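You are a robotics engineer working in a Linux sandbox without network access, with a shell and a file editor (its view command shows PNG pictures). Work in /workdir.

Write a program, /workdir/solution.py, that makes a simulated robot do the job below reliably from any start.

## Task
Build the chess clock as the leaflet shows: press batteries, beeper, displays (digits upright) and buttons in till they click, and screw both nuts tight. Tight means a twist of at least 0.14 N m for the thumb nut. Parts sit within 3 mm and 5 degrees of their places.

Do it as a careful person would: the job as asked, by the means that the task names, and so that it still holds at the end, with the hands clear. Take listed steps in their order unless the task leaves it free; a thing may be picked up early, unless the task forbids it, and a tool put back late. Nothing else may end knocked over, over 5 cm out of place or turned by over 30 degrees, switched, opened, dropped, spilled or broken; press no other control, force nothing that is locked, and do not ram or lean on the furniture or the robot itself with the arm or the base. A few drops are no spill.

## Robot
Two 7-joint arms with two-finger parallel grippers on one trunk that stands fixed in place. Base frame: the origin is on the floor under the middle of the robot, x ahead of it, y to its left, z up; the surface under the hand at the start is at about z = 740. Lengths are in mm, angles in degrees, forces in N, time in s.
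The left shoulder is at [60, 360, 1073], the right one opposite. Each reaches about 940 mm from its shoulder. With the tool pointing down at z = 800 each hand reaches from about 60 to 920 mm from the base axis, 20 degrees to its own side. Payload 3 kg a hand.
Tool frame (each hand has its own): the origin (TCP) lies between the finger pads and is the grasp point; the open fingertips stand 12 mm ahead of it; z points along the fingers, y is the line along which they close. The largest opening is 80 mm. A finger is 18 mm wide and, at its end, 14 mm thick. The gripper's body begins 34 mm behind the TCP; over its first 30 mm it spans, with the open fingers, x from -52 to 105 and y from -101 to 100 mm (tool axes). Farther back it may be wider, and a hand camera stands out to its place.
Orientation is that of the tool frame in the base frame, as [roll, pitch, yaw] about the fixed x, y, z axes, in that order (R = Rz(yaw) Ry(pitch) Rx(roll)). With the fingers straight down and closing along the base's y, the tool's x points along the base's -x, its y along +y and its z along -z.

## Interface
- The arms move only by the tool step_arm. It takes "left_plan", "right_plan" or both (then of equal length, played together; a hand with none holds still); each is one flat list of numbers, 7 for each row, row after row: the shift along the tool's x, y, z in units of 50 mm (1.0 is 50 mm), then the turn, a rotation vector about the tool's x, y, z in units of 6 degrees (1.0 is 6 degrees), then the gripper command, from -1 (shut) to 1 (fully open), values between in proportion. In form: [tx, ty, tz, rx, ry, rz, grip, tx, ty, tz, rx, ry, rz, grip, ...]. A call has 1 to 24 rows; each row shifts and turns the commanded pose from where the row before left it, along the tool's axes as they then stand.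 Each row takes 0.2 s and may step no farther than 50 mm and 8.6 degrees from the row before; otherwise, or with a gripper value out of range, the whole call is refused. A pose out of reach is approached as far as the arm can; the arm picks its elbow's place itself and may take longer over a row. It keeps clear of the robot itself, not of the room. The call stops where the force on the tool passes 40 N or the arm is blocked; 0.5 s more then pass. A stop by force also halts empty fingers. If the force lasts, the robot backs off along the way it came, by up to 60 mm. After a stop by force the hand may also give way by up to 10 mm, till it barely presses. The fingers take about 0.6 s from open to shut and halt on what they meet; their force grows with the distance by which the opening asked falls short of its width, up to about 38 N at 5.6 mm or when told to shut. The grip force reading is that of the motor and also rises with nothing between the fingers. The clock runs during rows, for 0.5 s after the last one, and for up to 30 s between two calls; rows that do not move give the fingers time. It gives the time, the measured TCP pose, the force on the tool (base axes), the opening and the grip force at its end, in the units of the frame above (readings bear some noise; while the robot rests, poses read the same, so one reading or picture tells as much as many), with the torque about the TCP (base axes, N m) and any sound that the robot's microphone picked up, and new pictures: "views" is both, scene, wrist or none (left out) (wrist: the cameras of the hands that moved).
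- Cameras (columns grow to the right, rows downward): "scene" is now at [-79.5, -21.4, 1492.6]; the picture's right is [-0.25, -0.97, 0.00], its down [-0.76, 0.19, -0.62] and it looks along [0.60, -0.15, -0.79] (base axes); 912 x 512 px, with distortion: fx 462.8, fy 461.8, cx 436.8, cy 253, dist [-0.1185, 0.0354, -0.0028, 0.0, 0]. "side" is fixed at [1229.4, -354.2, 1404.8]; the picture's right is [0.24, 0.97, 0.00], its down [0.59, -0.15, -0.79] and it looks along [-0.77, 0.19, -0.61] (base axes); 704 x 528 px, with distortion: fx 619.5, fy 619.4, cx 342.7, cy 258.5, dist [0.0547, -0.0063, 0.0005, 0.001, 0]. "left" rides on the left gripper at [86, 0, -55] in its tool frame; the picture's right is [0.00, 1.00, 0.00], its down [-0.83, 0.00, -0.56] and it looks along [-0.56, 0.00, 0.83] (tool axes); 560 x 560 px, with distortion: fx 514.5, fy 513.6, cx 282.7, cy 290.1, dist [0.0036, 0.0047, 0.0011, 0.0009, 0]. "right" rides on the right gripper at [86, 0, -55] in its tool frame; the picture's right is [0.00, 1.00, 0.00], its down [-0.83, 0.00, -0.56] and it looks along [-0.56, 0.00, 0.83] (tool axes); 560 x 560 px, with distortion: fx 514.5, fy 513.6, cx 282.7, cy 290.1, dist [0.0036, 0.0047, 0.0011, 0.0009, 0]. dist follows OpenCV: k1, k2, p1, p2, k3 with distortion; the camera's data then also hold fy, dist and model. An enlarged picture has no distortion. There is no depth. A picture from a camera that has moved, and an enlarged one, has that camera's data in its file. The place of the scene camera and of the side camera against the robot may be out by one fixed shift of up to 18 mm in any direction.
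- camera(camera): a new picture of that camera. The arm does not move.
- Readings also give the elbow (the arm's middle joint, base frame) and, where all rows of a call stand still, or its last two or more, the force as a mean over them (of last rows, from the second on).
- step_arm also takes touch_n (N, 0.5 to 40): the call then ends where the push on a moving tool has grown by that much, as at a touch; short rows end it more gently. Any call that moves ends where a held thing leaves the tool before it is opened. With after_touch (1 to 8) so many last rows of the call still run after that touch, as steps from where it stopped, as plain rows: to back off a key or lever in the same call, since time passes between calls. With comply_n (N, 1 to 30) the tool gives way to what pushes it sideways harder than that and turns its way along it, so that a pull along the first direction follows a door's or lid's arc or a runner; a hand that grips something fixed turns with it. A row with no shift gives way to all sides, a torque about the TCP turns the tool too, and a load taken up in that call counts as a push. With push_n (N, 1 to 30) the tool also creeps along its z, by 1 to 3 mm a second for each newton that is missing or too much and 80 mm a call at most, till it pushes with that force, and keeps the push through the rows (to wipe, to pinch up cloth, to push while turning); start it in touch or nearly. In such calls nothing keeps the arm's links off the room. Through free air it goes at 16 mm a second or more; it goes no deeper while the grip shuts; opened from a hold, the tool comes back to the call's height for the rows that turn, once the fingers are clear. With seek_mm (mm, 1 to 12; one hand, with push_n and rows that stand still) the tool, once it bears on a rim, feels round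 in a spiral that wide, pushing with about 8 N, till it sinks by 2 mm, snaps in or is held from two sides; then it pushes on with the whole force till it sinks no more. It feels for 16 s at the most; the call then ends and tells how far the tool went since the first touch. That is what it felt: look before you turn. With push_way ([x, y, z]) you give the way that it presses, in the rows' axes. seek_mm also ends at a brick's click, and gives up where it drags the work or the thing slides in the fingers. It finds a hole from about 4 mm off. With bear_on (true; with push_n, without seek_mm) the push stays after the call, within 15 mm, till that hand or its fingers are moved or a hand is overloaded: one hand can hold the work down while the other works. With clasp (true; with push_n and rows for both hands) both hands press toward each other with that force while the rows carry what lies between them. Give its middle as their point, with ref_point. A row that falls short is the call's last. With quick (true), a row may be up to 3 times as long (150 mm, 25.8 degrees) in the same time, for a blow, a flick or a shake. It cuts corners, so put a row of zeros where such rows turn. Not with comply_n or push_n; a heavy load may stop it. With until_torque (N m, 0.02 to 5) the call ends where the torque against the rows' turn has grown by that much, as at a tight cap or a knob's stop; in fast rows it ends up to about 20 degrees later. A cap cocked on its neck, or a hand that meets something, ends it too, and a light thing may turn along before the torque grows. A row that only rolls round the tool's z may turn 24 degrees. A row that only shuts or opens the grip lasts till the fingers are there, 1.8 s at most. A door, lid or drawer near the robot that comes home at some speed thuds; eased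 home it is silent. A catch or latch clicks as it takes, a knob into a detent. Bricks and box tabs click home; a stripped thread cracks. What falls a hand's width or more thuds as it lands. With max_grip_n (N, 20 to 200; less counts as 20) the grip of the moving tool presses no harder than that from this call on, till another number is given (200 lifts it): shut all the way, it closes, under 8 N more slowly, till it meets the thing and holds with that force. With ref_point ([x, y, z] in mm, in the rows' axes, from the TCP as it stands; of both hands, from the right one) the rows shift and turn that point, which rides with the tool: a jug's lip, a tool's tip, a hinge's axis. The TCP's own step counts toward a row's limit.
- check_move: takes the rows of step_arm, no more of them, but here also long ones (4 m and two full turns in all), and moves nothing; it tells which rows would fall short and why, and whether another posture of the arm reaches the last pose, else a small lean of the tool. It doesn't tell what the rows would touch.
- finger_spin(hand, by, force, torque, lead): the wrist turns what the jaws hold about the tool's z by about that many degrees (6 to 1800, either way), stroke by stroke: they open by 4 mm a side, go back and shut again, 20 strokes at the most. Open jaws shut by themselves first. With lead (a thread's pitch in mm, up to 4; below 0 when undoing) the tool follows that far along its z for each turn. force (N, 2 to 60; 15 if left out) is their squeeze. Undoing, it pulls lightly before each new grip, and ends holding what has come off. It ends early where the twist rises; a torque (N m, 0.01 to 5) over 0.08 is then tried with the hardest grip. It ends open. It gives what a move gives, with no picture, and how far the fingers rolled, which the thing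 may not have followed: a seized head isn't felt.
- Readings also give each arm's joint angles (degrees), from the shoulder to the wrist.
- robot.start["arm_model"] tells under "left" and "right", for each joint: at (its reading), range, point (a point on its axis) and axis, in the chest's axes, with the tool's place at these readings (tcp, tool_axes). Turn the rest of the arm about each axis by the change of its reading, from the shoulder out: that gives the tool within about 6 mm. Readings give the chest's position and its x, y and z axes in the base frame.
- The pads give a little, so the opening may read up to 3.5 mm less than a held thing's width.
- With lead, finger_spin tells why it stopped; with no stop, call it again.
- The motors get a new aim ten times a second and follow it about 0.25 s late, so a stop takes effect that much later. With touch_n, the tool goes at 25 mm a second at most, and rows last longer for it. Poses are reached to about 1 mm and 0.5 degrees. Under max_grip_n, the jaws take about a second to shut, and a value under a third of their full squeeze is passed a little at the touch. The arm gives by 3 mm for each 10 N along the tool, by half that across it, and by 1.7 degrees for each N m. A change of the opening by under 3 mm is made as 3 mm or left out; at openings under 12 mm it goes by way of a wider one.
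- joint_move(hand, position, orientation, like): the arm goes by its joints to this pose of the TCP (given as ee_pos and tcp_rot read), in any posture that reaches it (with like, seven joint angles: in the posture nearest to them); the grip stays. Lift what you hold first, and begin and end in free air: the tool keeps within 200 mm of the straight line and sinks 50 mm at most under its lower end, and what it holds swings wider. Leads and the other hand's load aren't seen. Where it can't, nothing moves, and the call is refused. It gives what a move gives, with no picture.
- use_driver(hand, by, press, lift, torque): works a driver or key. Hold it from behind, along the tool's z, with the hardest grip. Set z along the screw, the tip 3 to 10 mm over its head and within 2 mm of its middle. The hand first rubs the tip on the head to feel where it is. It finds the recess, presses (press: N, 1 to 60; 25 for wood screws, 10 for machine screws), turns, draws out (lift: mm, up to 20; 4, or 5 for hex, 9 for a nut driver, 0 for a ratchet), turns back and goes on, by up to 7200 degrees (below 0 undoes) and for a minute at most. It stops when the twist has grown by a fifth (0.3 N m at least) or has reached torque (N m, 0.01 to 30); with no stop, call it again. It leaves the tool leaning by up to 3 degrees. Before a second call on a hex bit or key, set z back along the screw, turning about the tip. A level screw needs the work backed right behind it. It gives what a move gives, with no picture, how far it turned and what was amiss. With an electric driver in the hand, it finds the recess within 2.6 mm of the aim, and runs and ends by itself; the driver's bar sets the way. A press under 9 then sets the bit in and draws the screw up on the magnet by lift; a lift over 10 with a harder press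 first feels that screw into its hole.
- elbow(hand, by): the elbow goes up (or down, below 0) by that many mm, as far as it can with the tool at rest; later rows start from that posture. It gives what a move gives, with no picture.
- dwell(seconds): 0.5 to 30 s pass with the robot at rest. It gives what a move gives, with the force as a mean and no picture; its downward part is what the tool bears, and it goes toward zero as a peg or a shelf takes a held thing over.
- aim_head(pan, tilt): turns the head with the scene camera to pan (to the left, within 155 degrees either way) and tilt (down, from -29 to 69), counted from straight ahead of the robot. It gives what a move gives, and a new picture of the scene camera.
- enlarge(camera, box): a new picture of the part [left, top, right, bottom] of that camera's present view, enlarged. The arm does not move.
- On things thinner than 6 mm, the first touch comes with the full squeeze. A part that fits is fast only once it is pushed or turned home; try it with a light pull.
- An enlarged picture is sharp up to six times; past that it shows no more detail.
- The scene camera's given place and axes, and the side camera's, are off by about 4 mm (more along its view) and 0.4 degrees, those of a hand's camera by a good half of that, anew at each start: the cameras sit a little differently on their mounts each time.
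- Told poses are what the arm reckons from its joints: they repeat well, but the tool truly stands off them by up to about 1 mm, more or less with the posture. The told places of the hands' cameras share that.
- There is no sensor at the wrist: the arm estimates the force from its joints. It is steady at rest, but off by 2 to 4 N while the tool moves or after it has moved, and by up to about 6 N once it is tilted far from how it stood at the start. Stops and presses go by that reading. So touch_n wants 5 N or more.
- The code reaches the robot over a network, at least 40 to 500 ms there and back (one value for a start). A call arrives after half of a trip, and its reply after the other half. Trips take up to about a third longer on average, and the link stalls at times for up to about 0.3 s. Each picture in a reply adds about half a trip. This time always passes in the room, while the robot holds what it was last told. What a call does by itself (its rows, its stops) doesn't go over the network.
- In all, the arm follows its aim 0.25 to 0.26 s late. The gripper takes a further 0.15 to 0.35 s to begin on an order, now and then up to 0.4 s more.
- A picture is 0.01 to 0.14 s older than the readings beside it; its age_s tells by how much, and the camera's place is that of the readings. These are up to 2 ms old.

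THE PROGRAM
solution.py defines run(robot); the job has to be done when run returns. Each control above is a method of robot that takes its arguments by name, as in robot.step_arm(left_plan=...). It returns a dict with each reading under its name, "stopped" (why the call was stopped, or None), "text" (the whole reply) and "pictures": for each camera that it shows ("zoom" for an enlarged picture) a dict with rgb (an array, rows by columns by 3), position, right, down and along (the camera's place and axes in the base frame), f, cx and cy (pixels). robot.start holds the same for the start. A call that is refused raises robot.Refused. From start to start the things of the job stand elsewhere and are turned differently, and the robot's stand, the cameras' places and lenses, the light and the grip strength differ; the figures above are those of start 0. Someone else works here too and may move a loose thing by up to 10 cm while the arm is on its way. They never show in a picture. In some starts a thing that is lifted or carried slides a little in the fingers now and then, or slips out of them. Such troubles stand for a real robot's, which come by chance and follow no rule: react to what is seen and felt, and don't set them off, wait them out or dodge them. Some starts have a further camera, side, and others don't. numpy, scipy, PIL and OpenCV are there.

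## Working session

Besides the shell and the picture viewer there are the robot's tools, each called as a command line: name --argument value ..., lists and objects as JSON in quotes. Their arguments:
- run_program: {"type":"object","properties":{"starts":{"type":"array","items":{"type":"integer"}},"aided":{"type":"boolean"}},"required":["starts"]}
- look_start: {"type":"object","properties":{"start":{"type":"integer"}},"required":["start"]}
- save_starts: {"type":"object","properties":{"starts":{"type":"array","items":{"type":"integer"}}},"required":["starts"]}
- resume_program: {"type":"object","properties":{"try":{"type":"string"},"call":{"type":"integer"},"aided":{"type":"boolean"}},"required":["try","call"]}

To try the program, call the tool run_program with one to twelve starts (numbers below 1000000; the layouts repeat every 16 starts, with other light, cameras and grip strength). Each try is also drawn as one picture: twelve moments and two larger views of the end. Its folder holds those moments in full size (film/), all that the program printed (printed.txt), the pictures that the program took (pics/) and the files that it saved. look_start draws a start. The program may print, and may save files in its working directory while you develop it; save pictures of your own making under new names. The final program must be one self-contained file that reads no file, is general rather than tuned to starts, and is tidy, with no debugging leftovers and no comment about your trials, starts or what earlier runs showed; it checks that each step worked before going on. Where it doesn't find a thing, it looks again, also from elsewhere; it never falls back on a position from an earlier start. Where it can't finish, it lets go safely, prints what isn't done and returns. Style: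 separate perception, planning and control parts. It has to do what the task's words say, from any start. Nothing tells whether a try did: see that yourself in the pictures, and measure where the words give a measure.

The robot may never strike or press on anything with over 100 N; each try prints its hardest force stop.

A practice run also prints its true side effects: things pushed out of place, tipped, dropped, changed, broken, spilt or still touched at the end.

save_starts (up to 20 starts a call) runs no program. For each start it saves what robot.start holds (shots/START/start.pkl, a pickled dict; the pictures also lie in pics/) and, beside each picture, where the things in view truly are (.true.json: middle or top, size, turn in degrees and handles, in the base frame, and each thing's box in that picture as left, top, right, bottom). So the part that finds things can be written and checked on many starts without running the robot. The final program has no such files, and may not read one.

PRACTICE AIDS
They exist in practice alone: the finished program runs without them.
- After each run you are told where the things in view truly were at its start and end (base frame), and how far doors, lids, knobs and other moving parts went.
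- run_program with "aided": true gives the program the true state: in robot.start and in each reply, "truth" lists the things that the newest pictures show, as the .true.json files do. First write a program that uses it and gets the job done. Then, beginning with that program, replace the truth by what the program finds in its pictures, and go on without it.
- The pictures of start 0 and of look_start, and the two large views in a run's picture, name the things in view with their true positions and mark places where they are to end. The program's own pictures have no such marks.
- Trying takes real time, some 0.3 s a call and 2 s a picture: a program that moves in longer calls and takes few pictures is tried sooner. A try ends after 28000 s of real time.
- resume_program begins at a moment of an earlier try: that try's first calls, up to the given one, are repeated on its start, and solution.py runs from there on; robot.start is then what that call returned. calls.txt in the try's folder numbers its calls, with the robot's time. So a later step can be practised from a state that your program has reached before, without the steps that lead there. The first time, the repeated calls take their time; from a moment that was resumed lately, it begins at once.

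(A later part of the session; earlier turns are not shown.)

```bash
cd /workdir && cat src/62_inspector.py src/64_handler.py src/70_job.py
```

```text
class Inspector:
    """Takes the cameras to where they are needed and keeps the world up to date."""

    HEAD_AIM = {"pan": -6, "tilt": 47}
    WORK_AREA = np.array(list(itertools.product((330, 1000), (-740, 620), [TABLE_Z])))
    STANCES = [(0, 25, 300), (0, 0, 200), (-75, 0, 220), (75, 0, 220), (-40, 20, 220), (40, 20, 220), (0, 38, 200)]
    LEAST_SUPPORT = 0.2

    def __init__(self, crew):
        self.crew, self.link, self.world = crew, crew.link, crew.world
        self.head_correction = Pose()

    def head_views(self):
        """A wide picture of the scene camera, and a close one of the table made of enlarged parts."""
        self.crew.park(*self.crew.arms)
        wide = View(self.link.call("aim_head", **self.HEAD_AIM)["pictures"]["scene"], self.head_correction)
        pixels = wide.project(self.WORK_AREA).clip(0, wide.size)
        low, high, size = pixels.min(0), pixels.max(0), np.round(wide.size * 0.28)
        starts = [np.linspace(a, b - step, int((b - a) / (step - 12)) + 1) for a, b, step in zip(low, high, size)]
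        boxes = [np.r_[corner, corner + size].astype(int).tolist() for corner in map(np.round, itertools.product(*starts))]
        tiles = [self.link.call("enlarge", camera="scene", box=box)["pictures"]["zoom"] for box in boxes]
        return wide, View(stitched(tiles), self.head_correction, wide.palette)

    def survey(self):
        """Finds everything anew; returns the scene camera's views."""
        views = self.head_views()
        self.world.survey(*views)
        self.search(self.world.clock.kind)
        return views

    def search(self, kind):
        """Goes over the table with the hand cameras till a thing of that kind is known."""
        points = [np.array([x, y, TABLE_Z]) for y in (0, 220, 440, -220, -440) for x in (480, 740)]
        if self.world.clock.pose:
            points.insert(0, self.world.clock.centre)
        while not self.world.of_kind(kind):
            if not points:
                raise Setback(f"no {kind.name} is to be seen")
            vantage = self.crew.planner().vantage(points.pop(0))
            if vantage:
                vantage.arm.opening = 80
                self.crew.travel(vantage.arm, vantage.pose, leeway=np.inf)
                self.world.discover(vantage.arm.photograph())

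    def begin(self):
        """Finds everything, and with it the errors of the scene camera and of one hand's camera."""
        world = self.world
        wide, close = self.survey()
        seen = world.clock.pose
        self.calibrate_hand(self.crew.planner().nearest_arm(seen.p))
        shift = world.clock.pose.p - seen.p
        close.camera = close.camera.shifted(shift)
        targets = [(CASE.shape, world.clock.pose, [0.2, 0.2, 0.2, 0.05, 0.05, 0.05])]
        targets += [(thing.kind.shape, thing.pose.shifted(shift), [10, 10, 0.3, 0.1, 0.1, 3])
                    for thing in world.of_kind(COVER, *TRAYS)]
        correction, _ = calibrate([close], targets, 12)
        if np.linalg.norm(correction.p) > 35:
            raise Setback("the cameras do not agree on where the case is")
        self.head_correction = correction
        for view in (wide, close):
            view.camera = view.told @ correction
        world.survey(wide, close)

    def calibrate_hand(self, arm):
        """Finds the hand camera's error from pictures of the case from many sides."""
        clock, views = self.world.clock, []
        for yaw, lean, distance in self.STANCES:
            outward = clock.centre - arm.kinematics.shoulder
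            pose = viewing_pose(arm, clock.centre, heading(outward) + yaw, lean, distance)
            poses = (pose.shifted(-back * level(heading(outward))) for back in (0, 30, 60))
            pose = next((pose for pose in poses if self.crew.planner().stance(arm, pose, 80) < 12), None)
            if pose:
                self.crew.travel(arm, pose, leeway=np.inf)
                views.append(arm.photograph())
                if len(views) == 1:
                    self.resight(views[0], clock, 40)
        if len(views) < 3:
            raise Setback(f"the {arm.name} hand cannot get a good look at the case")
        target = clock.kind.shape, grounded(CASE, clock.pose), [10, 10, 0.05, 0.03, 0.03, 10]
        correction, (pose,) = calibrate(views, [target], 3)
        if min(edge_support([view], clock.kind.shape, pose) for view in views) < 0.3:
            raise Setback("the pictures of the case do not agree")
        arm.correction, arm.calibrated, clock.pose, clock.doubt = correction, True, pose, 0.5

    def resight(self, view, thing, reach):
        sighting = self.world.sight(view, thing, reach)
        if sighting is None:
            raise Setback(f"the {thing.kind.name} is not where it was")
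        thing.pose = sighting.pose

    def pictures(self, arm, poses, points, margin):
        views = []
        for pose in poses:
            arm.move(pose, leeway=np.inf)
            views.append(arm.photograph(points, margin))
        return views

    def confirm(self, views, kind, pose, failure):
        if edge_support(views, kind.shape, pose) < self.LEAST_SUPPORT:
            raise Setback(f"the {kind.name} {failure}")
        return pose

    def look_over(self, arm, thing):
        """Finds a thing and its neighbours anew from some way off, and measures it from two sides."""
        world = self.world
        view = arm.photograph(thing.outline, 70)
        self.resight(view, thing, 12 + 0.05 * thing.kind.span)
        for other in world.others(thing, *world.of_kind(LEAFLET)):
            if other.distance(thing.centre)[0] < 70 and view.shows(other.pose(other.kind.shape.points)).mean() > 0.25:
                sighting = world.sight(view, other, 0)
                if sighting:
                    other.pose, other.doubt = sighting.pose, 0.5
        world.discover(view)
        views = self.pictures(arm, self.crew.planner().both_sides(arm, arm.aim), thing.outline, 10)
        thing.pose = self.confirm(views, thing.kind, world.measured(views, thing), "is not where it was")
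        thing.doubt = 0.5

    def look_closely(self, arm, thing):
        """Measures a thing once more, from just above it."""
        views = [arm.photograph(thing.outline, 8)]
        pose = refine(views, thing.kind.shape, thing.pose, [1, 1, 0.25, 0.2, 0.2, 1])
        thing.pose = self.confirm(views, thing.kind, pose, "is not where it was")

    def check_load(self, arm):
        """Measures how a thing sits in the fingers."""
        load = arm.load
        view = arm.photograph((arm.pose @ load.pose)(load.kind.shape.corners), 8)
        view.camera, view.screens = arm.mount, arm.screens(Pose())[:1]
        pose, slid = held_pose(view, load.kind.shape, load.gripped)
        self.confirm([view], load.kind, pose, "does not sit in the fingers as it did")
        load.pose = rolled(load.kind, pose, Z_AXIS, X_AXIS)
        if slid:
            load.gripped = load.pose

    def look_across(self, taker, giver):
        """The pose of the giver's load as the taker's camera sees it."""
        kind, believed = giver.load.kind, giver.pose @ giver.load.pose
        sides = [taker.aim.shifted(taker.aim.R[:, 1] * shift) for shift in (35, -35, 0)]
        views = [view.screened(giver.screens(giver.pose)[:1])
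                 for view in self.pictures(taker, sides, believed(kind.shape.corners), 10)]
        pose = refine(views, kind.shape, believed, [1.5, 1.5, 1.5, 0.7, 0.7, 0.7])
        return self.confirm(views, kind, pose, f"does not show in the {giver.name} hand")

    def find_clock(self, arm, earlier=()):
        """Measures the clock in a new picture and the earlier ones; returns them all."""
        clock = self.world.clock
        views = [*earlier, arm.photograph(clock.outline, 15)]
        clock.pose = self.confirm(views, clock.kind, self.world.tracked(views), "is not where it was")
        return views

    def check_seat(self, slot):
        """Looks from two sides whether a part that was let go of sits in its place."""
        clock = self.world.clock
        arm = self.crew.bring_over(clock.pose(slot.top + 85 * Z_AXIS), 80, 0)
        views = self.pictures(arm, self.crew.planner().both_sides(arm, arm.aim), clock.outline, 15)
        clock.pose = self.confirm(views, clock.kind, self.world.tracked(views), "is not where it was")
        return self.world.sits(views, slot)


class Handler:
    """Picks things up, passes them from hand to hand and sets them down."""

    def __init__(self, crew, inspector):
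        self.crew, self.inspector, self.world = crew, inspector, crew.world

    def look_from(self, pick, backs):
        pose = self.crew.planner().lookout(pick.arm, pick.tool, backs)
        if pose is None:
            raise Setback(f"there is no room to look at the {pick.thing.kind.name}")
        self.crew.travel(pick.arm, pose)

    def pick_up(self, things, slot=None):
        """Lifts the handiest of the things, with a grasp chosen at close sight; returns the arm."""
        planner = self.crew.planner(lenient=True)
        pick = cheapest(planner.pick(thing, slot) for thing in things)
        if pick is None:
            raise Setback(f"the {things[0].kind.name} is out of reach")
        arm, thing = pick.arm, pick.thing
        try:
            arm.opening = 80
            self.look_from(pick, (150, 120, 90))
            self.inspector.look_over(arm, thing)
            pick = self.crew.planner().pick(thing, slot, [arm]) or self.hemmed_in(arm, thing)
            self.look_from(pick, (65, 80, 100))
            self.inspector.look_closely(arm, thing)
            tool = rolled(thing.kind, thing.pose, -Z_AXIS, X_AXIS) @ pick.grasp.pose
            arm.opening = pick.opening
            self.reach_in(arm, tool, 22)
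            self.grip(arm, thing, pick.grasp, tool)
        except Setback:
            self.world.mishaps.append(pick)
            raise
        self.world.things.remove(thing)
        arm.move(arm.aim.advanced(-30), shift=10)
        return arm

    def hemmed_in(self, arm, thing):
        """Gives a pick up; from the second time on, it first draws the thing out with the fingertips."""
        planner = self.crew.planner(lenient=True)
        top = np.r_[thing.centre[:2], thing.outline[:, 2].max() + FINGERTIP + 12]
        over = planner.upright_at(top, 0, thing.pose.yaw, [arm])
        if over and self.world.mishaps_at(thing):
            arm.opening = 0
            self.crew.travel(arm, over.pose)
            if arm.feel(-18 * Z_AXIS, 5):
                arm.play(arm.rows_along([arm.aim.shifted(planner.way_out(arm, thing))], 3), push_n=4)
            arm.move(arm.pose.lifted(30), shift=10)
        raise Setback(f"there is no room for the fingers round the {thing.kind.name}")

    def reach_in(self, arm, tool, depth):
        """Brings the open fingers round a thing, giving way if they meet anything."""
        arm.glide(tool.advanced(-depth), tool.R[:, 2])
        if arm.feel(tool.R[:, 2] * depth, 9, 5) and np.linalg.norm(arm.pose.p - tool.p) > 1.5:
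            arm.move(arm.pose.advanced(-depth - 10), shift=10)
            raise Setback(f"the {arm.name} fingers met something")

    def grip(self, arm, thing, grasp, tool):
        """Shuts the fingers; the pads square the thing, but what the tool is off along them remains."""
        arm.set_opening(0)
        if not -3.6 < arm.width - grasp.width < 1.5:
            width = arm.width
            arm.set_opening(max(width, grasp.width) + 5)
            arm.move(arm.aim.advanced(-40), shift=10)
            raise Setback(f"the fingers closed to {width:.1f} mm on the {thing.kind.name}")
        error = (tool.inverse() @ arm.pose).offset_from(Pose()) * [1, 0, 1, 0, 1, 0]
        arm.load = Load(thing, (grasp.pose @ Pose().nudged(error)).inverse(), grasp.width)

    def release(self, arm, spare=4.0):
        """Opens the fingers and draws them off."""
        arm.set_opening((arm.load or arm).width + spare)
        arm.load = None
        arm.move(arm.aim.advanced(-25), shift=6, leeway=np.inf)

    def hand_over(self, giver):
        """Passes a part to the other hand, which takes it by its upper end."""
        planner, load = self.crew.planner(), giver.load
        taker, meeting = planner.other(giver), planner.meeting(giver)
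        if meeting is None:
            raise Setback("there is no room for the hands to meet")
        self.crew.travel(giver, meeting.tool)
        self.inspector.check_load(giver)
        taking = planner.taking(load)
        if taking is None:
            raise Setback(f"the {load.kind.name} has slid in the fingers")
        taker.opening = 80
        self.crew.travel(taker, (giver.pose @ taking.tool).advanced(-70), alone=False)
        tool = self.inspector.look_across(taker, giver) @ (load.pose.inverse() @ taking.tool)
        taker.opening = taking.grasp.width + 8
        self.reach_in(taker, tool, 14)
        self.grip(taker, load.thing, taking.grasp, tool)
        self.release(giver, 8)
        giver.move(giver.aim.advanced(-50))
        return taker

    def set_down(self, arm, poses):
        """Puts the load down at the first of these poses that the hand can get to."""
        load, planner = arm.load, self.crew.planner()
        pose = next((pose for pose in poses if planner.stance(arm, load.tool_for(pose).lifted(3), load.width + 6) < 25), None)
        if pose is None:
            raise Setback(f"there is no room to put the {load.kind.name} down")
        self.crew.travel(arm, load.tool_for(pose).lifted(60))
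        with contextlib.suppress(Setback):
            self.inspector.check_load(arm)
        tool = load.tool_for(pose)
        arm.move(tool.lifted(35), shift=12)
        for _ in range(2):
            if arm.height_over(tool) > 1.5:
                arm.feel(-(arm.height_over(tool) + 3) * Z_AXIS, 6, 3)
        load.thing.pose, load.thing.doubt = pose, 2.0
        self.world.things.append(load.thing)
        self.release(arm, 6)

    def put_aside(self, arm, kept_free=()):
        load = arm.load
        rest = min(load.kind.rests, key=lambda rest: load.tool_for(rest).R[2, 2] + rest.p[2] / 1000)
        self.set_down(arm, FloorPlan(self.world, self.crew.arms).spots(arm, load.thing, rest, kept_free))


# ======================================================================================
# The job
# ======================================================================================


class Job:
    """The leaflet's steps in their order, each tried again after a setback."""

    ATTEMPTS = 10

    def __init__(self, robot):
        self.crew = Crew(Link(robot))
        self.world = self.crew.world
        self.inspector = Inspector(self.crew)
        self.handler = Handler(self.crew, self.inspector)
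        self.fitter = Fitter(self.crew, self.inspector, self.handler)

    def steps(self):
        """The name and action of each step, and whether the later ones depend on it."""
        yield "find the parts", self.inspector.begin, True
        yield "bring the case within reach", self.bring_case_near, True
        yield "check the hands' cameras", self.calibrate_hands, True
        for slot in SLOTS:
            yield f"put the {slot.name} in", functools.partial(self.install, slot), True
            if slot.kind is NUT:
                yield f"tighten the {slot.name}", functools.partial(self.fitter.tighten, slot), False

    def calibrate_hands(self):
        for arm in self.crew.arms:
            if not arm.calibrated:
                self.inspector.calibrate_hand(arm)

    def clear_away(self, things, pose):
        """Takes things to where they are not in the way of the case at that pose."""
        for thing in things:
            self.handler.put_aside(self.handler.pick_up([thing]), [pose(CASE.shape.corners * [1.3, 1.5, 1])])

    def bring_case_near(self):
        if self.crew.planner().slots_in_reach():
            return
        clock, sites = self.world.clock, FloorPlan(self.world, self.crew.arms).site()
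        if not sites:
            raise Setback("there is no room for the case nearer by")
        self.clear_away(self.world.parts_within(sites[0], FloorPlan.ELBOW_ROOM), sites[0])
        self.handler.set_down(self.handler.pick_up([clock]), sites)
        self.inspector.survey()
        if not self.crew.planner().slots_in_reach():
            raise Setback("the case is still too far off")

    def candidates(self, kind):
        """The things of a kind to choose from; those that keep failing are searched for anew."""
        world = self.world
        if all(len(world.mishaps_at(thing)) > 1 for thing in world.of_kind(kind)):
            world.things = world.others(*world.of_kind(kind))
            self.inspector.search(kind)
        strays = world.parts_within(world.clock.pose, -3)
        self.clear_away([thing for thing in strays if thing.kind is not kind], world.clock.pose)
        return [thing for thing in strays if thing.kind is kind] or world.of_kind(kind)

    def fetch(self, slot):
        """Gets a part into a hand that can put it into the slot; returns that arm."""
        for _ in range(4):
            arm = next((arm for arm in self.crew.arms if arm.load), None)
            arm = arm or self.handler.pick_up(self.candidates(slot.kind), slot)
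            planner = self.crew.planner()
            if not planner.placement(arm, arm.load, slot) and planner.taking(arm.load):
                arm = self.handler.hand_over(arm)
            if planner.placement(arm, arm.load, slot):
                return arm
            self.handler.put_aside(arm)
        raise Setback(f"the {slot.name} cannot be brought to the clock")

    def install(self, slot):
        if slot not in self.world.seated:
            self.fitter.insert(self.fetch(slot), slot)
        self.fitter.settle(slot)

    def recover(self, kept=None):
        """Sees what the hands still hold; unless that is of the kept kind, puts it down and looks round."""
        arms = self.crew.arms
        self.crew.link.call("dwell", seconds=1)
        for arm in arms:
            arm.aim = arm.pose
            if arm.load and arm.width < arm.load.width - 4:
                arm.load = None
        if all(arm.load for arm in arms):
            self.handler.release(arms[0], 8)
        for arm in arms:
            if arm.load and arm.load.kind is not kept:
                self.handler.put_aside(arm)
        if not any(arm.load for arm in arms):
            self.inspector.survey()

    def persist(self, action):
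        """Tells whether the action has worked out in one of its attempts."""
        wanted = next((slot.kind for slot in SLOTS if slot not in self.world.seated), None)
        for attempt in range(self.ATTEMPTS):
            try:
                if attempt:
                    self.recover(wanted if attempt % 2 else None)
                action()
                return True
            except (Setback, ValueError, IndexError, cv2.error) as setback:
                print(f"Setback: {setback}.")
        return False

    def withdraw(self):
        """Puts down what the hands hold and takes them clear."""
        if any(arm.load for arm in self.crew.arms):
            self.recover()
        self.crew.park(*self.crew.arms)

    def run(self):
        undone, going = [], True
        for name, action, needed in self.steps():
            if not (going and self.persist(action)):
                undone.append(name)
                going = going and not needed
        if not self.persist(self.withdraw):
            undone.append("take the hands clear")
        print("Not done: " + "; ".join(undone) + "." if undone else "The chess clock is built.")


def run(robot):
    Job(robot).run()
```

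```bash
cd /workdir && cat src/60_control.py src/66_fitter.py src/27_slots.py
```

```text
# ======================================================================================
# Control: the arms and their cameras
# ======================================================================================


class Setback(Exception):
    """A step did not work out; it may be tried again."""


class Link:
    """Calls the robot and keeps its newest readings."""

    def __init__(self, robot):
        self.robot = robot
        self.readings = dict(robot.start)
        self.clicks = 0                     # how many have been heard

    def call(self, name, **arguments):
        try:
            reply = getattr(self.robot, name)(**arguments)
        except self.robot.Refused as refusal:
            raise Setback(f"{name} was refused: {refusal}") from None
        self.readings.update(reply)
        self.clicks += any(sound in str(reply.get("heard")) for sound in ("snap", "click"))
        return reply


class Arm:
    """One arm with its gripper and its camera."""

    ROW_SHIFT, ROW_TURN, CALL_ROWS = 45.0, 8.0, 24
    CAMERA = Pose([86, 0, -55], turn([0, -34.22, 0]) @ turn([0, 0, 90]))      # in the tool frame, as built

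    def __init__(self, link, name):
        self.link, self.name = link, name
        start = link.readings
        chest = Pose(start["chest position"], np.array(start["chest axes"], float).T)
        self.kinematics = Kinematics(start["arm_model"][name], chest)
        self.side = 1.0 if name == "left" else -1.0
        self.drift = np.zeros(3)            # from the told TCP to the one that goes with the camera's told place
        self.aim = self.pose                # the commanded pose, from which rows are counted
        self.opening = min(self.width, 80.0)
        self.lens = View(start["pictures"][name])
        self.correction, self.calibrated, self.palette = Pose(), False, None
        self.load = None

    def reading(self, what):
        return self.link.readings[f"{self.name}_{what}"]

    @property
    def pose(self):
        rot = Rotation.from_euler("xyz", self.reading("tcp_rot"), degrees=True).as_matrix()
        return Pose(self.reading("ee_pos") + self.drift, rot)

    @property
    def joints(self):
        return np.array(self.reading("joint angles"), float)

    @property
    def width(self):
        return float(self.reading("grip_width"))

    @property
    def force(self):
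        return np.array(self.reading("contact_force"), float)

    @property
    def lag(self):
        """How far the tool is from its aim, in mm and degrees together."""
        return float(np.linalg.norm(self.aim.offset_from(self.pose)))

    @property
    def mount(self):
        """The camera's pose in the tool frame."""
        return self.CAMERA @ self.correction

    def command(self, name, aim, **arguments):
        """A call that is to take the tool to the aim; returns why it was stopped, if it was."""
        stopped = self.link.call(name, **arguments)["stopped"] or ""
        self.aim = self.pose if stopped or aim is None else aim
        if "left the tool" in stopped:
            self.load = None
        return stopped

    def expect(self, stopped, reason=None):
        """Any stop is a setback, but for one with that reason; tells whether there was one."""
        if stopped and not (reason and reason in stopped):
            raise Setback(f"the {self.name} arm was stopped: {stopped}")
        return bool(stopped)

    def play(self, poses, **options):
        """Sends one row for each pose; returns why they were stopped, if they were."""
        for first in range(0, len(poses), self.CALL_ROWS):
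            part, plan = poses[first:first + self.CALL_ROWS], []
            for last, pose in zip([self.aim, *part], part):
                step = last.inverse() @ pose
                plan += [float(value) for value in (*step.p / 50, *turn_of(step.R) / 6, self.opening / 40 - 1)]
            stopped = self.command("step_arm", part[-1], **{f"{self.name}_plan": plan}, **options)
            if stopped:
                return stopped
        return ""

    def rows_along(self, poses, shift=ROW_SHIFT):
        """Poses one row apart that lead from the present aim through the given ones."""
        rows, last = [], self.aim
        for pose in poses:
            step = pose.offset_from(last)
            count = int(max(np.linalg.norm(step[:3]) / shift, np.linalg.norm(step[3:]) / self.ROW_TURN)) + 1
            rows += [last.towards(pose, (index + 1) / count) for index in range(count)]
            last = pose
        return rows

    def move(self, *poses, shift=ROW_SHIFT, leeway=7.0):
        """Straight moves through free air; the aim is then drawn towards where the tool is."""
        self.expect(self.play(self.rows_along(poses, shift)))
        lag = self.lag
        self.aim = self.aim.towards(self.pose, 0.6 if lag < 7 else 1.0)
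        if lag > leeway:
            raise Setback(f"the {self.name} arm fell short of its aim")

    def glide(self, pose, way):
        """Comes to a pose slowly and along a direction, which leaves the least error in the joints."""
        self.move(pose.shifted(-12 * way), shift=15)
        self.move(pose.shifted(-5 * way), shift=1.2)
        self.move(pose, shift=1.0)

    def feel(self, shift, force, pace=2.0):
        """Moves by that shift, or till the push has grown by that force; tells whether it has."""
        start, way = self.aim, unit(shift)
        touched = self.expect(self.play(self.rows_along([start.shifted(shift)], pace), touch_n=force), "row's line")
        if touched:
            self.aim = start.shifted(way * ((self.pose.p - start.p) @ way))
        return touched

    def height_over(self, pose):
        return float(self.pose.p[2] - pose.p[2])

    def swing(self, pose, joints):
        """A move by the joints into the given posture."""
        angles = Rotation.from_matrix(pose.R).as_euler("xyz", degrees=True)
        self.expect(self.command("joint_move", pose, hand=self.name, position=(pose.p - self.drift).tolist(),
                                 orientation=angles.tolist(), like=joints.tolist()))

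    def set_opening(self, opening):
        self.opening = float(np.clip(opening, 0, 80))
        self.play([self.aim])

    def screens(self, pose):
        """What hides things from the hand camera."""
        held = [(self.load.kind.shape, pose @ self.load.pose)] if self.load else []
        return [(fingers_shape(round(self.width)), pose), *held]

    def preview(self, pose):
        """The hand camera's view, but for its picture, with the tool at that pose."""
        self.lens.camera, self.lens.screens = pose @ self.mount, self.screens(pose)
        return self.lens

    def photograph(self, points=None, margin=0.0):
        """A picture of the hand camera, enlarged to the given points and margin (mm) round them."""
        box = None if points is None else zoom_box(self.preview(self.pose), np.atleast_2d(points), margin)
        if box is None:
            picture = self.link.call("camera", camera=self.name)["pictures"][self.name]
        else:
            picture = self.link.call("enlarge", camera=self.name, box=box)["pictures"]["zoom"]
        view = View(picture, self.correction, self.palette)
        change = (view.told @ self.CAMERA.inverse()).p - self.pose.p
        self.drift, self.aim = self.drift + change, self.aim.shifted(change)
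        view.screens, self.palette = self.screens(self.pose), view.palette
        return view


def zoom_box(view, points, margin):
    """A box of the view's own proportions round the points; None if it is nearly the whole view."""
    pixels = view.project(points)
    spare = margin * view.scale(points.mean(0))
    low = np.clip(pixels.min(0) - spare, 0, view.size)
    high = np.clip(pixels.max(0) + spare, 0, view.size)
    share = max(((high - low) / view.size).max(), 1 / 5)
    if share > 0.88:
        return None
    half = view.size * share / 2
    middle = np.clip((low + high) / 2, half, view.size - half)
    return [int(round(v)) for v in (*(middle - half), *(middle + half))]


class Crew:
    """Both arms, moved so that they keep clear of each other and of what is on the table."""

    def __init__(self, link):
        self.link = link
        self.arms = [Arm(link, name) for name in ("left", "right")]
        self.world = World(self.arms)

    def planner(self, lenient=False):
        return Planner(self.world, self.arms, lenient)

    def travel(self, arm, goal, alone=True, leeway=7.0):
        """Takes the hand up, across and down to a pose; the other arm makes way first.

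        A load is carried slowly, and swung into another posture only if the arm is in a strait.
        """
        if alone:
            self.park(self.planner().other(arm))
        joints = arm.kinematics.posture(goal)
        if joints is None:
            raise Setback(f"the {arm.name} arm cannot reach its goal")
        *way, above, goal = self.planner().route(arm, goal, joints)
        shift = 20 if arm.load else arm.ROW_SHIFT
        arm.move(*way, shift=shift, leeway=np.inf)
        high = way[-1].lifted(50)
        wanted = arm.kinematics.settle(high, joints)
        if wanted is not None and (arm.lag > 5 or np.abs(arm.joints - wanted).max() > (70 if arm.load else 30)):
            arm.aim = arm.pose
            arm.move(arm.pose.lifted(50), leeway=np.inf)
            arm.swing(high, wanted)
        arm.move(above, goal, shift=shift, leeway=leeway)

    def bring_over(self, point, opening, height):
        """Brings a hand, fingers down, to a height over a point in the clock; returns its arm."""
        choice = self.planner().upright_at(point, opening, self.world.clock.pose.yaw)
        if choice is None:
            raise Setback("neither hand can get at the clock")
        choice.arm.opening = opening
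        self.travel(choice.arm, choice.pose.lifted(height))
        return choice.arm

    def park(self, *arms):
        for arm in arms:
            rest = Pose([430, arm.side * 550 - 50, TABLE_Z + 260], tool_axes(0))
            if np.linalg.norm(rest.offset_from(arm.pose)) > 10:
                self.travel(arm, rest, alone=False, leeway=50)


class Fitter:
    """Puts the part that a hand holds into its place in the clock."""

    AROUND = sorted(itertools.product(range(-2, 3), repeat=2), key=np.linalg.norm)[:21]
    ALONG = [(0, 0), (1, 0), (-1, 0), (2, 0), (-2, 0), (3, 0), (-3, 0)]
    PITCH = 0.8                             # of the nuts' thread
    TWISTS = (0.35, 0.28, 0.22)             # N m; well over the 0.14 asked for, as the reading is noisy

    def __init__(self, crew, inspector, handler):
        self.crew, self.inspector, self.handler, self.world = crew, inspector, handler, crew.world
        self.clicked = set()

    def placement(self, arm, slot):
        placement = self.crew.planner().placement(arm, arm.load, slot)
        if placement is None:
            raise Setback(f"the {slot.name} cannot be put in as it is held")
        return placement.pose

    def align(self, arm, slot):
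        """Brings the load over its slot; returns its place and the case's frame."""
        clock = self.world.clock
        place = self.placement(arm, slot)
        lookout = self.crew.planner().clock_lookout(arm, arm.load.tool_for(clock.pose @ place), clock.pose(place.p))
        if lookout is None:
            raise Setback("there is no room to look at the clock")
        self.crew.travel(arm, lookout)
        self.inspector.check_load(arm)
        views = self.inspector.find_clock(arm)
        tool = arm.load.tool_for(clock.pose @ place)
        arm.move(tool.lifted(90), tool.lifted(slot.entry + 20))
        self.inspector.check_load(arm)
        return place, self.world.guided_frame(self.inspector.find_clock(arm, views), slot.base)

    def lower(self, arm, slot, tool, frame):
        """Lets the load down into its guides, trying a little to each side where it meets their rims."""
        arm.glide(tool.lifted(slot.entry + 2.5), -Z_AXIS)
        for x, y in self.ALONG if slot.kind is BATTERY else self.AROUND:
            if x or y:
                beside = tool.shifted(0.7 * frame.R @ [x, y, 0])
                arm.move(arm.aim.lifted(5), beside.lifted(arm.height_over(tool) + 5), beside.lifted(arm.height_over(tool) + 2), shift=1.5)
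            arm.feel(-(arm.height_over(tool) + 3.5) * Z_AXIS, 6, 1.2)
            if arm.height_over(tool) < slot.catch:
                return
        raise Setback(f"the {slot.name} does not go in")

    def press(self, arm, slot, forces):
        """Presses harder and harder till the part clicks."""
        for force in forces:
            if not self.crew.link.clicks:
                with contextlib.suppress(Setback):
                    arm.feel(-(slot.catch + 2 + force / 2) * Z_AXIS, force, 1.0)
        if self.crew.link.clicks:
            self.clicked.add(slot)

    def spin(self, arm):
        """Gives the nut between the fingers three turns and leaves it; tells whether it has come down."""
        stopped = arm.command("finger_spin", None, hand=arm.name, by=1080, force=15, torque=0.2, lead=self.PITCH)
        arm.load, arm.opening = None, max(arm.width, 28)
        arm.move(arm.aim.lifted(25), shift=6)
        return arm.expect(stopped, "twist")

    def insert(self, arm, slot):
        """Puts the load in and lets go of it."""
        place, frame = self.align(arm, slot)
        self.crew.link.clicks = 0
        self.lower(arm, slot, arm.load.tool_for(frame @ place), frame)
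        self.world.seat(slot, place)
        if slot.kind is NUT:
            self.spin(arm)
            return
        if slot.kind in CLICKING:
            self.press(arm, slot, (12, 20, 28))
        self.handler.release(arm)

    def reach_for(self, slot, height, opening):
        """Brings a hand to a height over a seated part's top, by a new picture; returns its arm."""
        clock, point = self.world.clock, slot.top + height * Z_AXIS
        arm = self.crew.bring_over(clock.pose(point), opening, 50)
        self.inspector.find_clock(arm)
        self.handler.reach_in(arm, Pose(clock.pose(point), arm.aim.R), 15)
        return arm

    def settle(self, slot):
        """Makes sure that a part sits in its place, and presses it home if it has not clicked yet."""
        if slot not in self.clicked and not self.inspector.check_seat(slot):
            self.world.seat(slot, None)
            raise Setback(f"the {slot.name} does not sit in its place")
        if slot.kind in CLICKING and slot not in self.clicked:
            arm = self.reach_for(slot, FINGERTIP + slot.catch + 1, 0)
            self.crew.link.clicks = 0
            self.press(arm, slot, (20, 28, 34))
            arm.move(arm.pose.lifted(25), shift=6)
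            if slot not in self.clicked:
                self.world.seat(slot, None)
                raise Setback(f"the {slot.name} does not click")

    def tighten(self, slot):
        """Screws a nut down and gives it a last twist, bearing on it so that the clock does not turn."""
        if not any(self.spin(self.reach_for(slot, 6.8, 30)) for _ in range(6)):
            raise Setback(f"the {slot.name} does not come down")
        for torque in self.TWISTS:
            arm = self.reach_for(slot, 4.3, 30)
            arm.set_opening(0)
            gripped = arm.width > 16
            rows = [arm.aim @ flat_pose([0, 0, 0], angle) for angle in range(3, 31, 3)]
            stopped = arm.play(rows, until_torque=torque, push_n=12) if gripped else ""
            arm.aim = arm.pose
            self.handler.release(arm, 11)
            if arm.expect(stopped, "torque"):
                return
        raise Setback(f"the {slot.name} does not get tight")


class Slot:
    """A part's place in the case's frame."""

    def __init__(self, name, kind, place, entry, catch, base, rot=None):
        self.name, self.kind, self.pose = name, kind, Pose(place, rot)
        self.entry = entry                  # how far above its place it first meets a guide
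        self.catch = catch                  # lower than this, it has passed all the guides' rims
        self.base = base                    # the kind of part that bears those guides
        self.top = np.r_[place[:2], self.pose(kind.shape.corners)[:, 2].max()]

    @property
    def variants(self):
        """The poses in this place that come to the same."""
        upright = self.kind.round and self.pose.tilt < 1
        step = 15 if upright else 180 if self.kind in (BATTERY, ROCKER) else 360
        return [Pose(self.pose.p, turn([0, 0, yaw]) @ self.pose.R) for yaw in range(0, 360, step)]


SIDES = (("left", -1), ("right", 1))
SLOTS = [
    Slot("beeper", BEEPER, [0, -14, 6], 4, 2.3, CASE),
    *(Slot(f"{name} battery", BATTERY, [side * 40, -14, 14.7], 13, 7.5, CASE, turn([0, 90, 0])) for name, side in SIDES),
    Slot("board", BOARD, [0, -14, 23], 26, 1.6, CASE),
    *(Slot(f"{name} display", DISPLAY, [side * 42, -2, 25], 3.5, 2.9, BOARD) for name, side in SIDES),
    *(Slot(f"button {number}", BUTTON, [x, -32, 25], 7, 4, BOARD) for number, x in enumerate((-39, -13, 13, 39), 1)),
    Slot("rocker bar", ROCKER, [0, 34, 29.8], 10, 2, CASE),
    Slot("cover", COVER, [0, 0, 26], 23, 2.3, CASE),
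    *(Slot(f"{name} nut", NUT, [side * 73, -32, 41], 8, 6, CASE) for name, side in SIDES),
    Slot("white plunger", WHITE_PLUNGER, [-50, 34, 35], 19, 4, COVER),
    Slot("black plunger", BLACK_PLUNGER, [50, 34, 35], 19, 4, COVER),
]
CLICKING = (BEEPER, BATTERY, DISPLAY, BUTTON)
```

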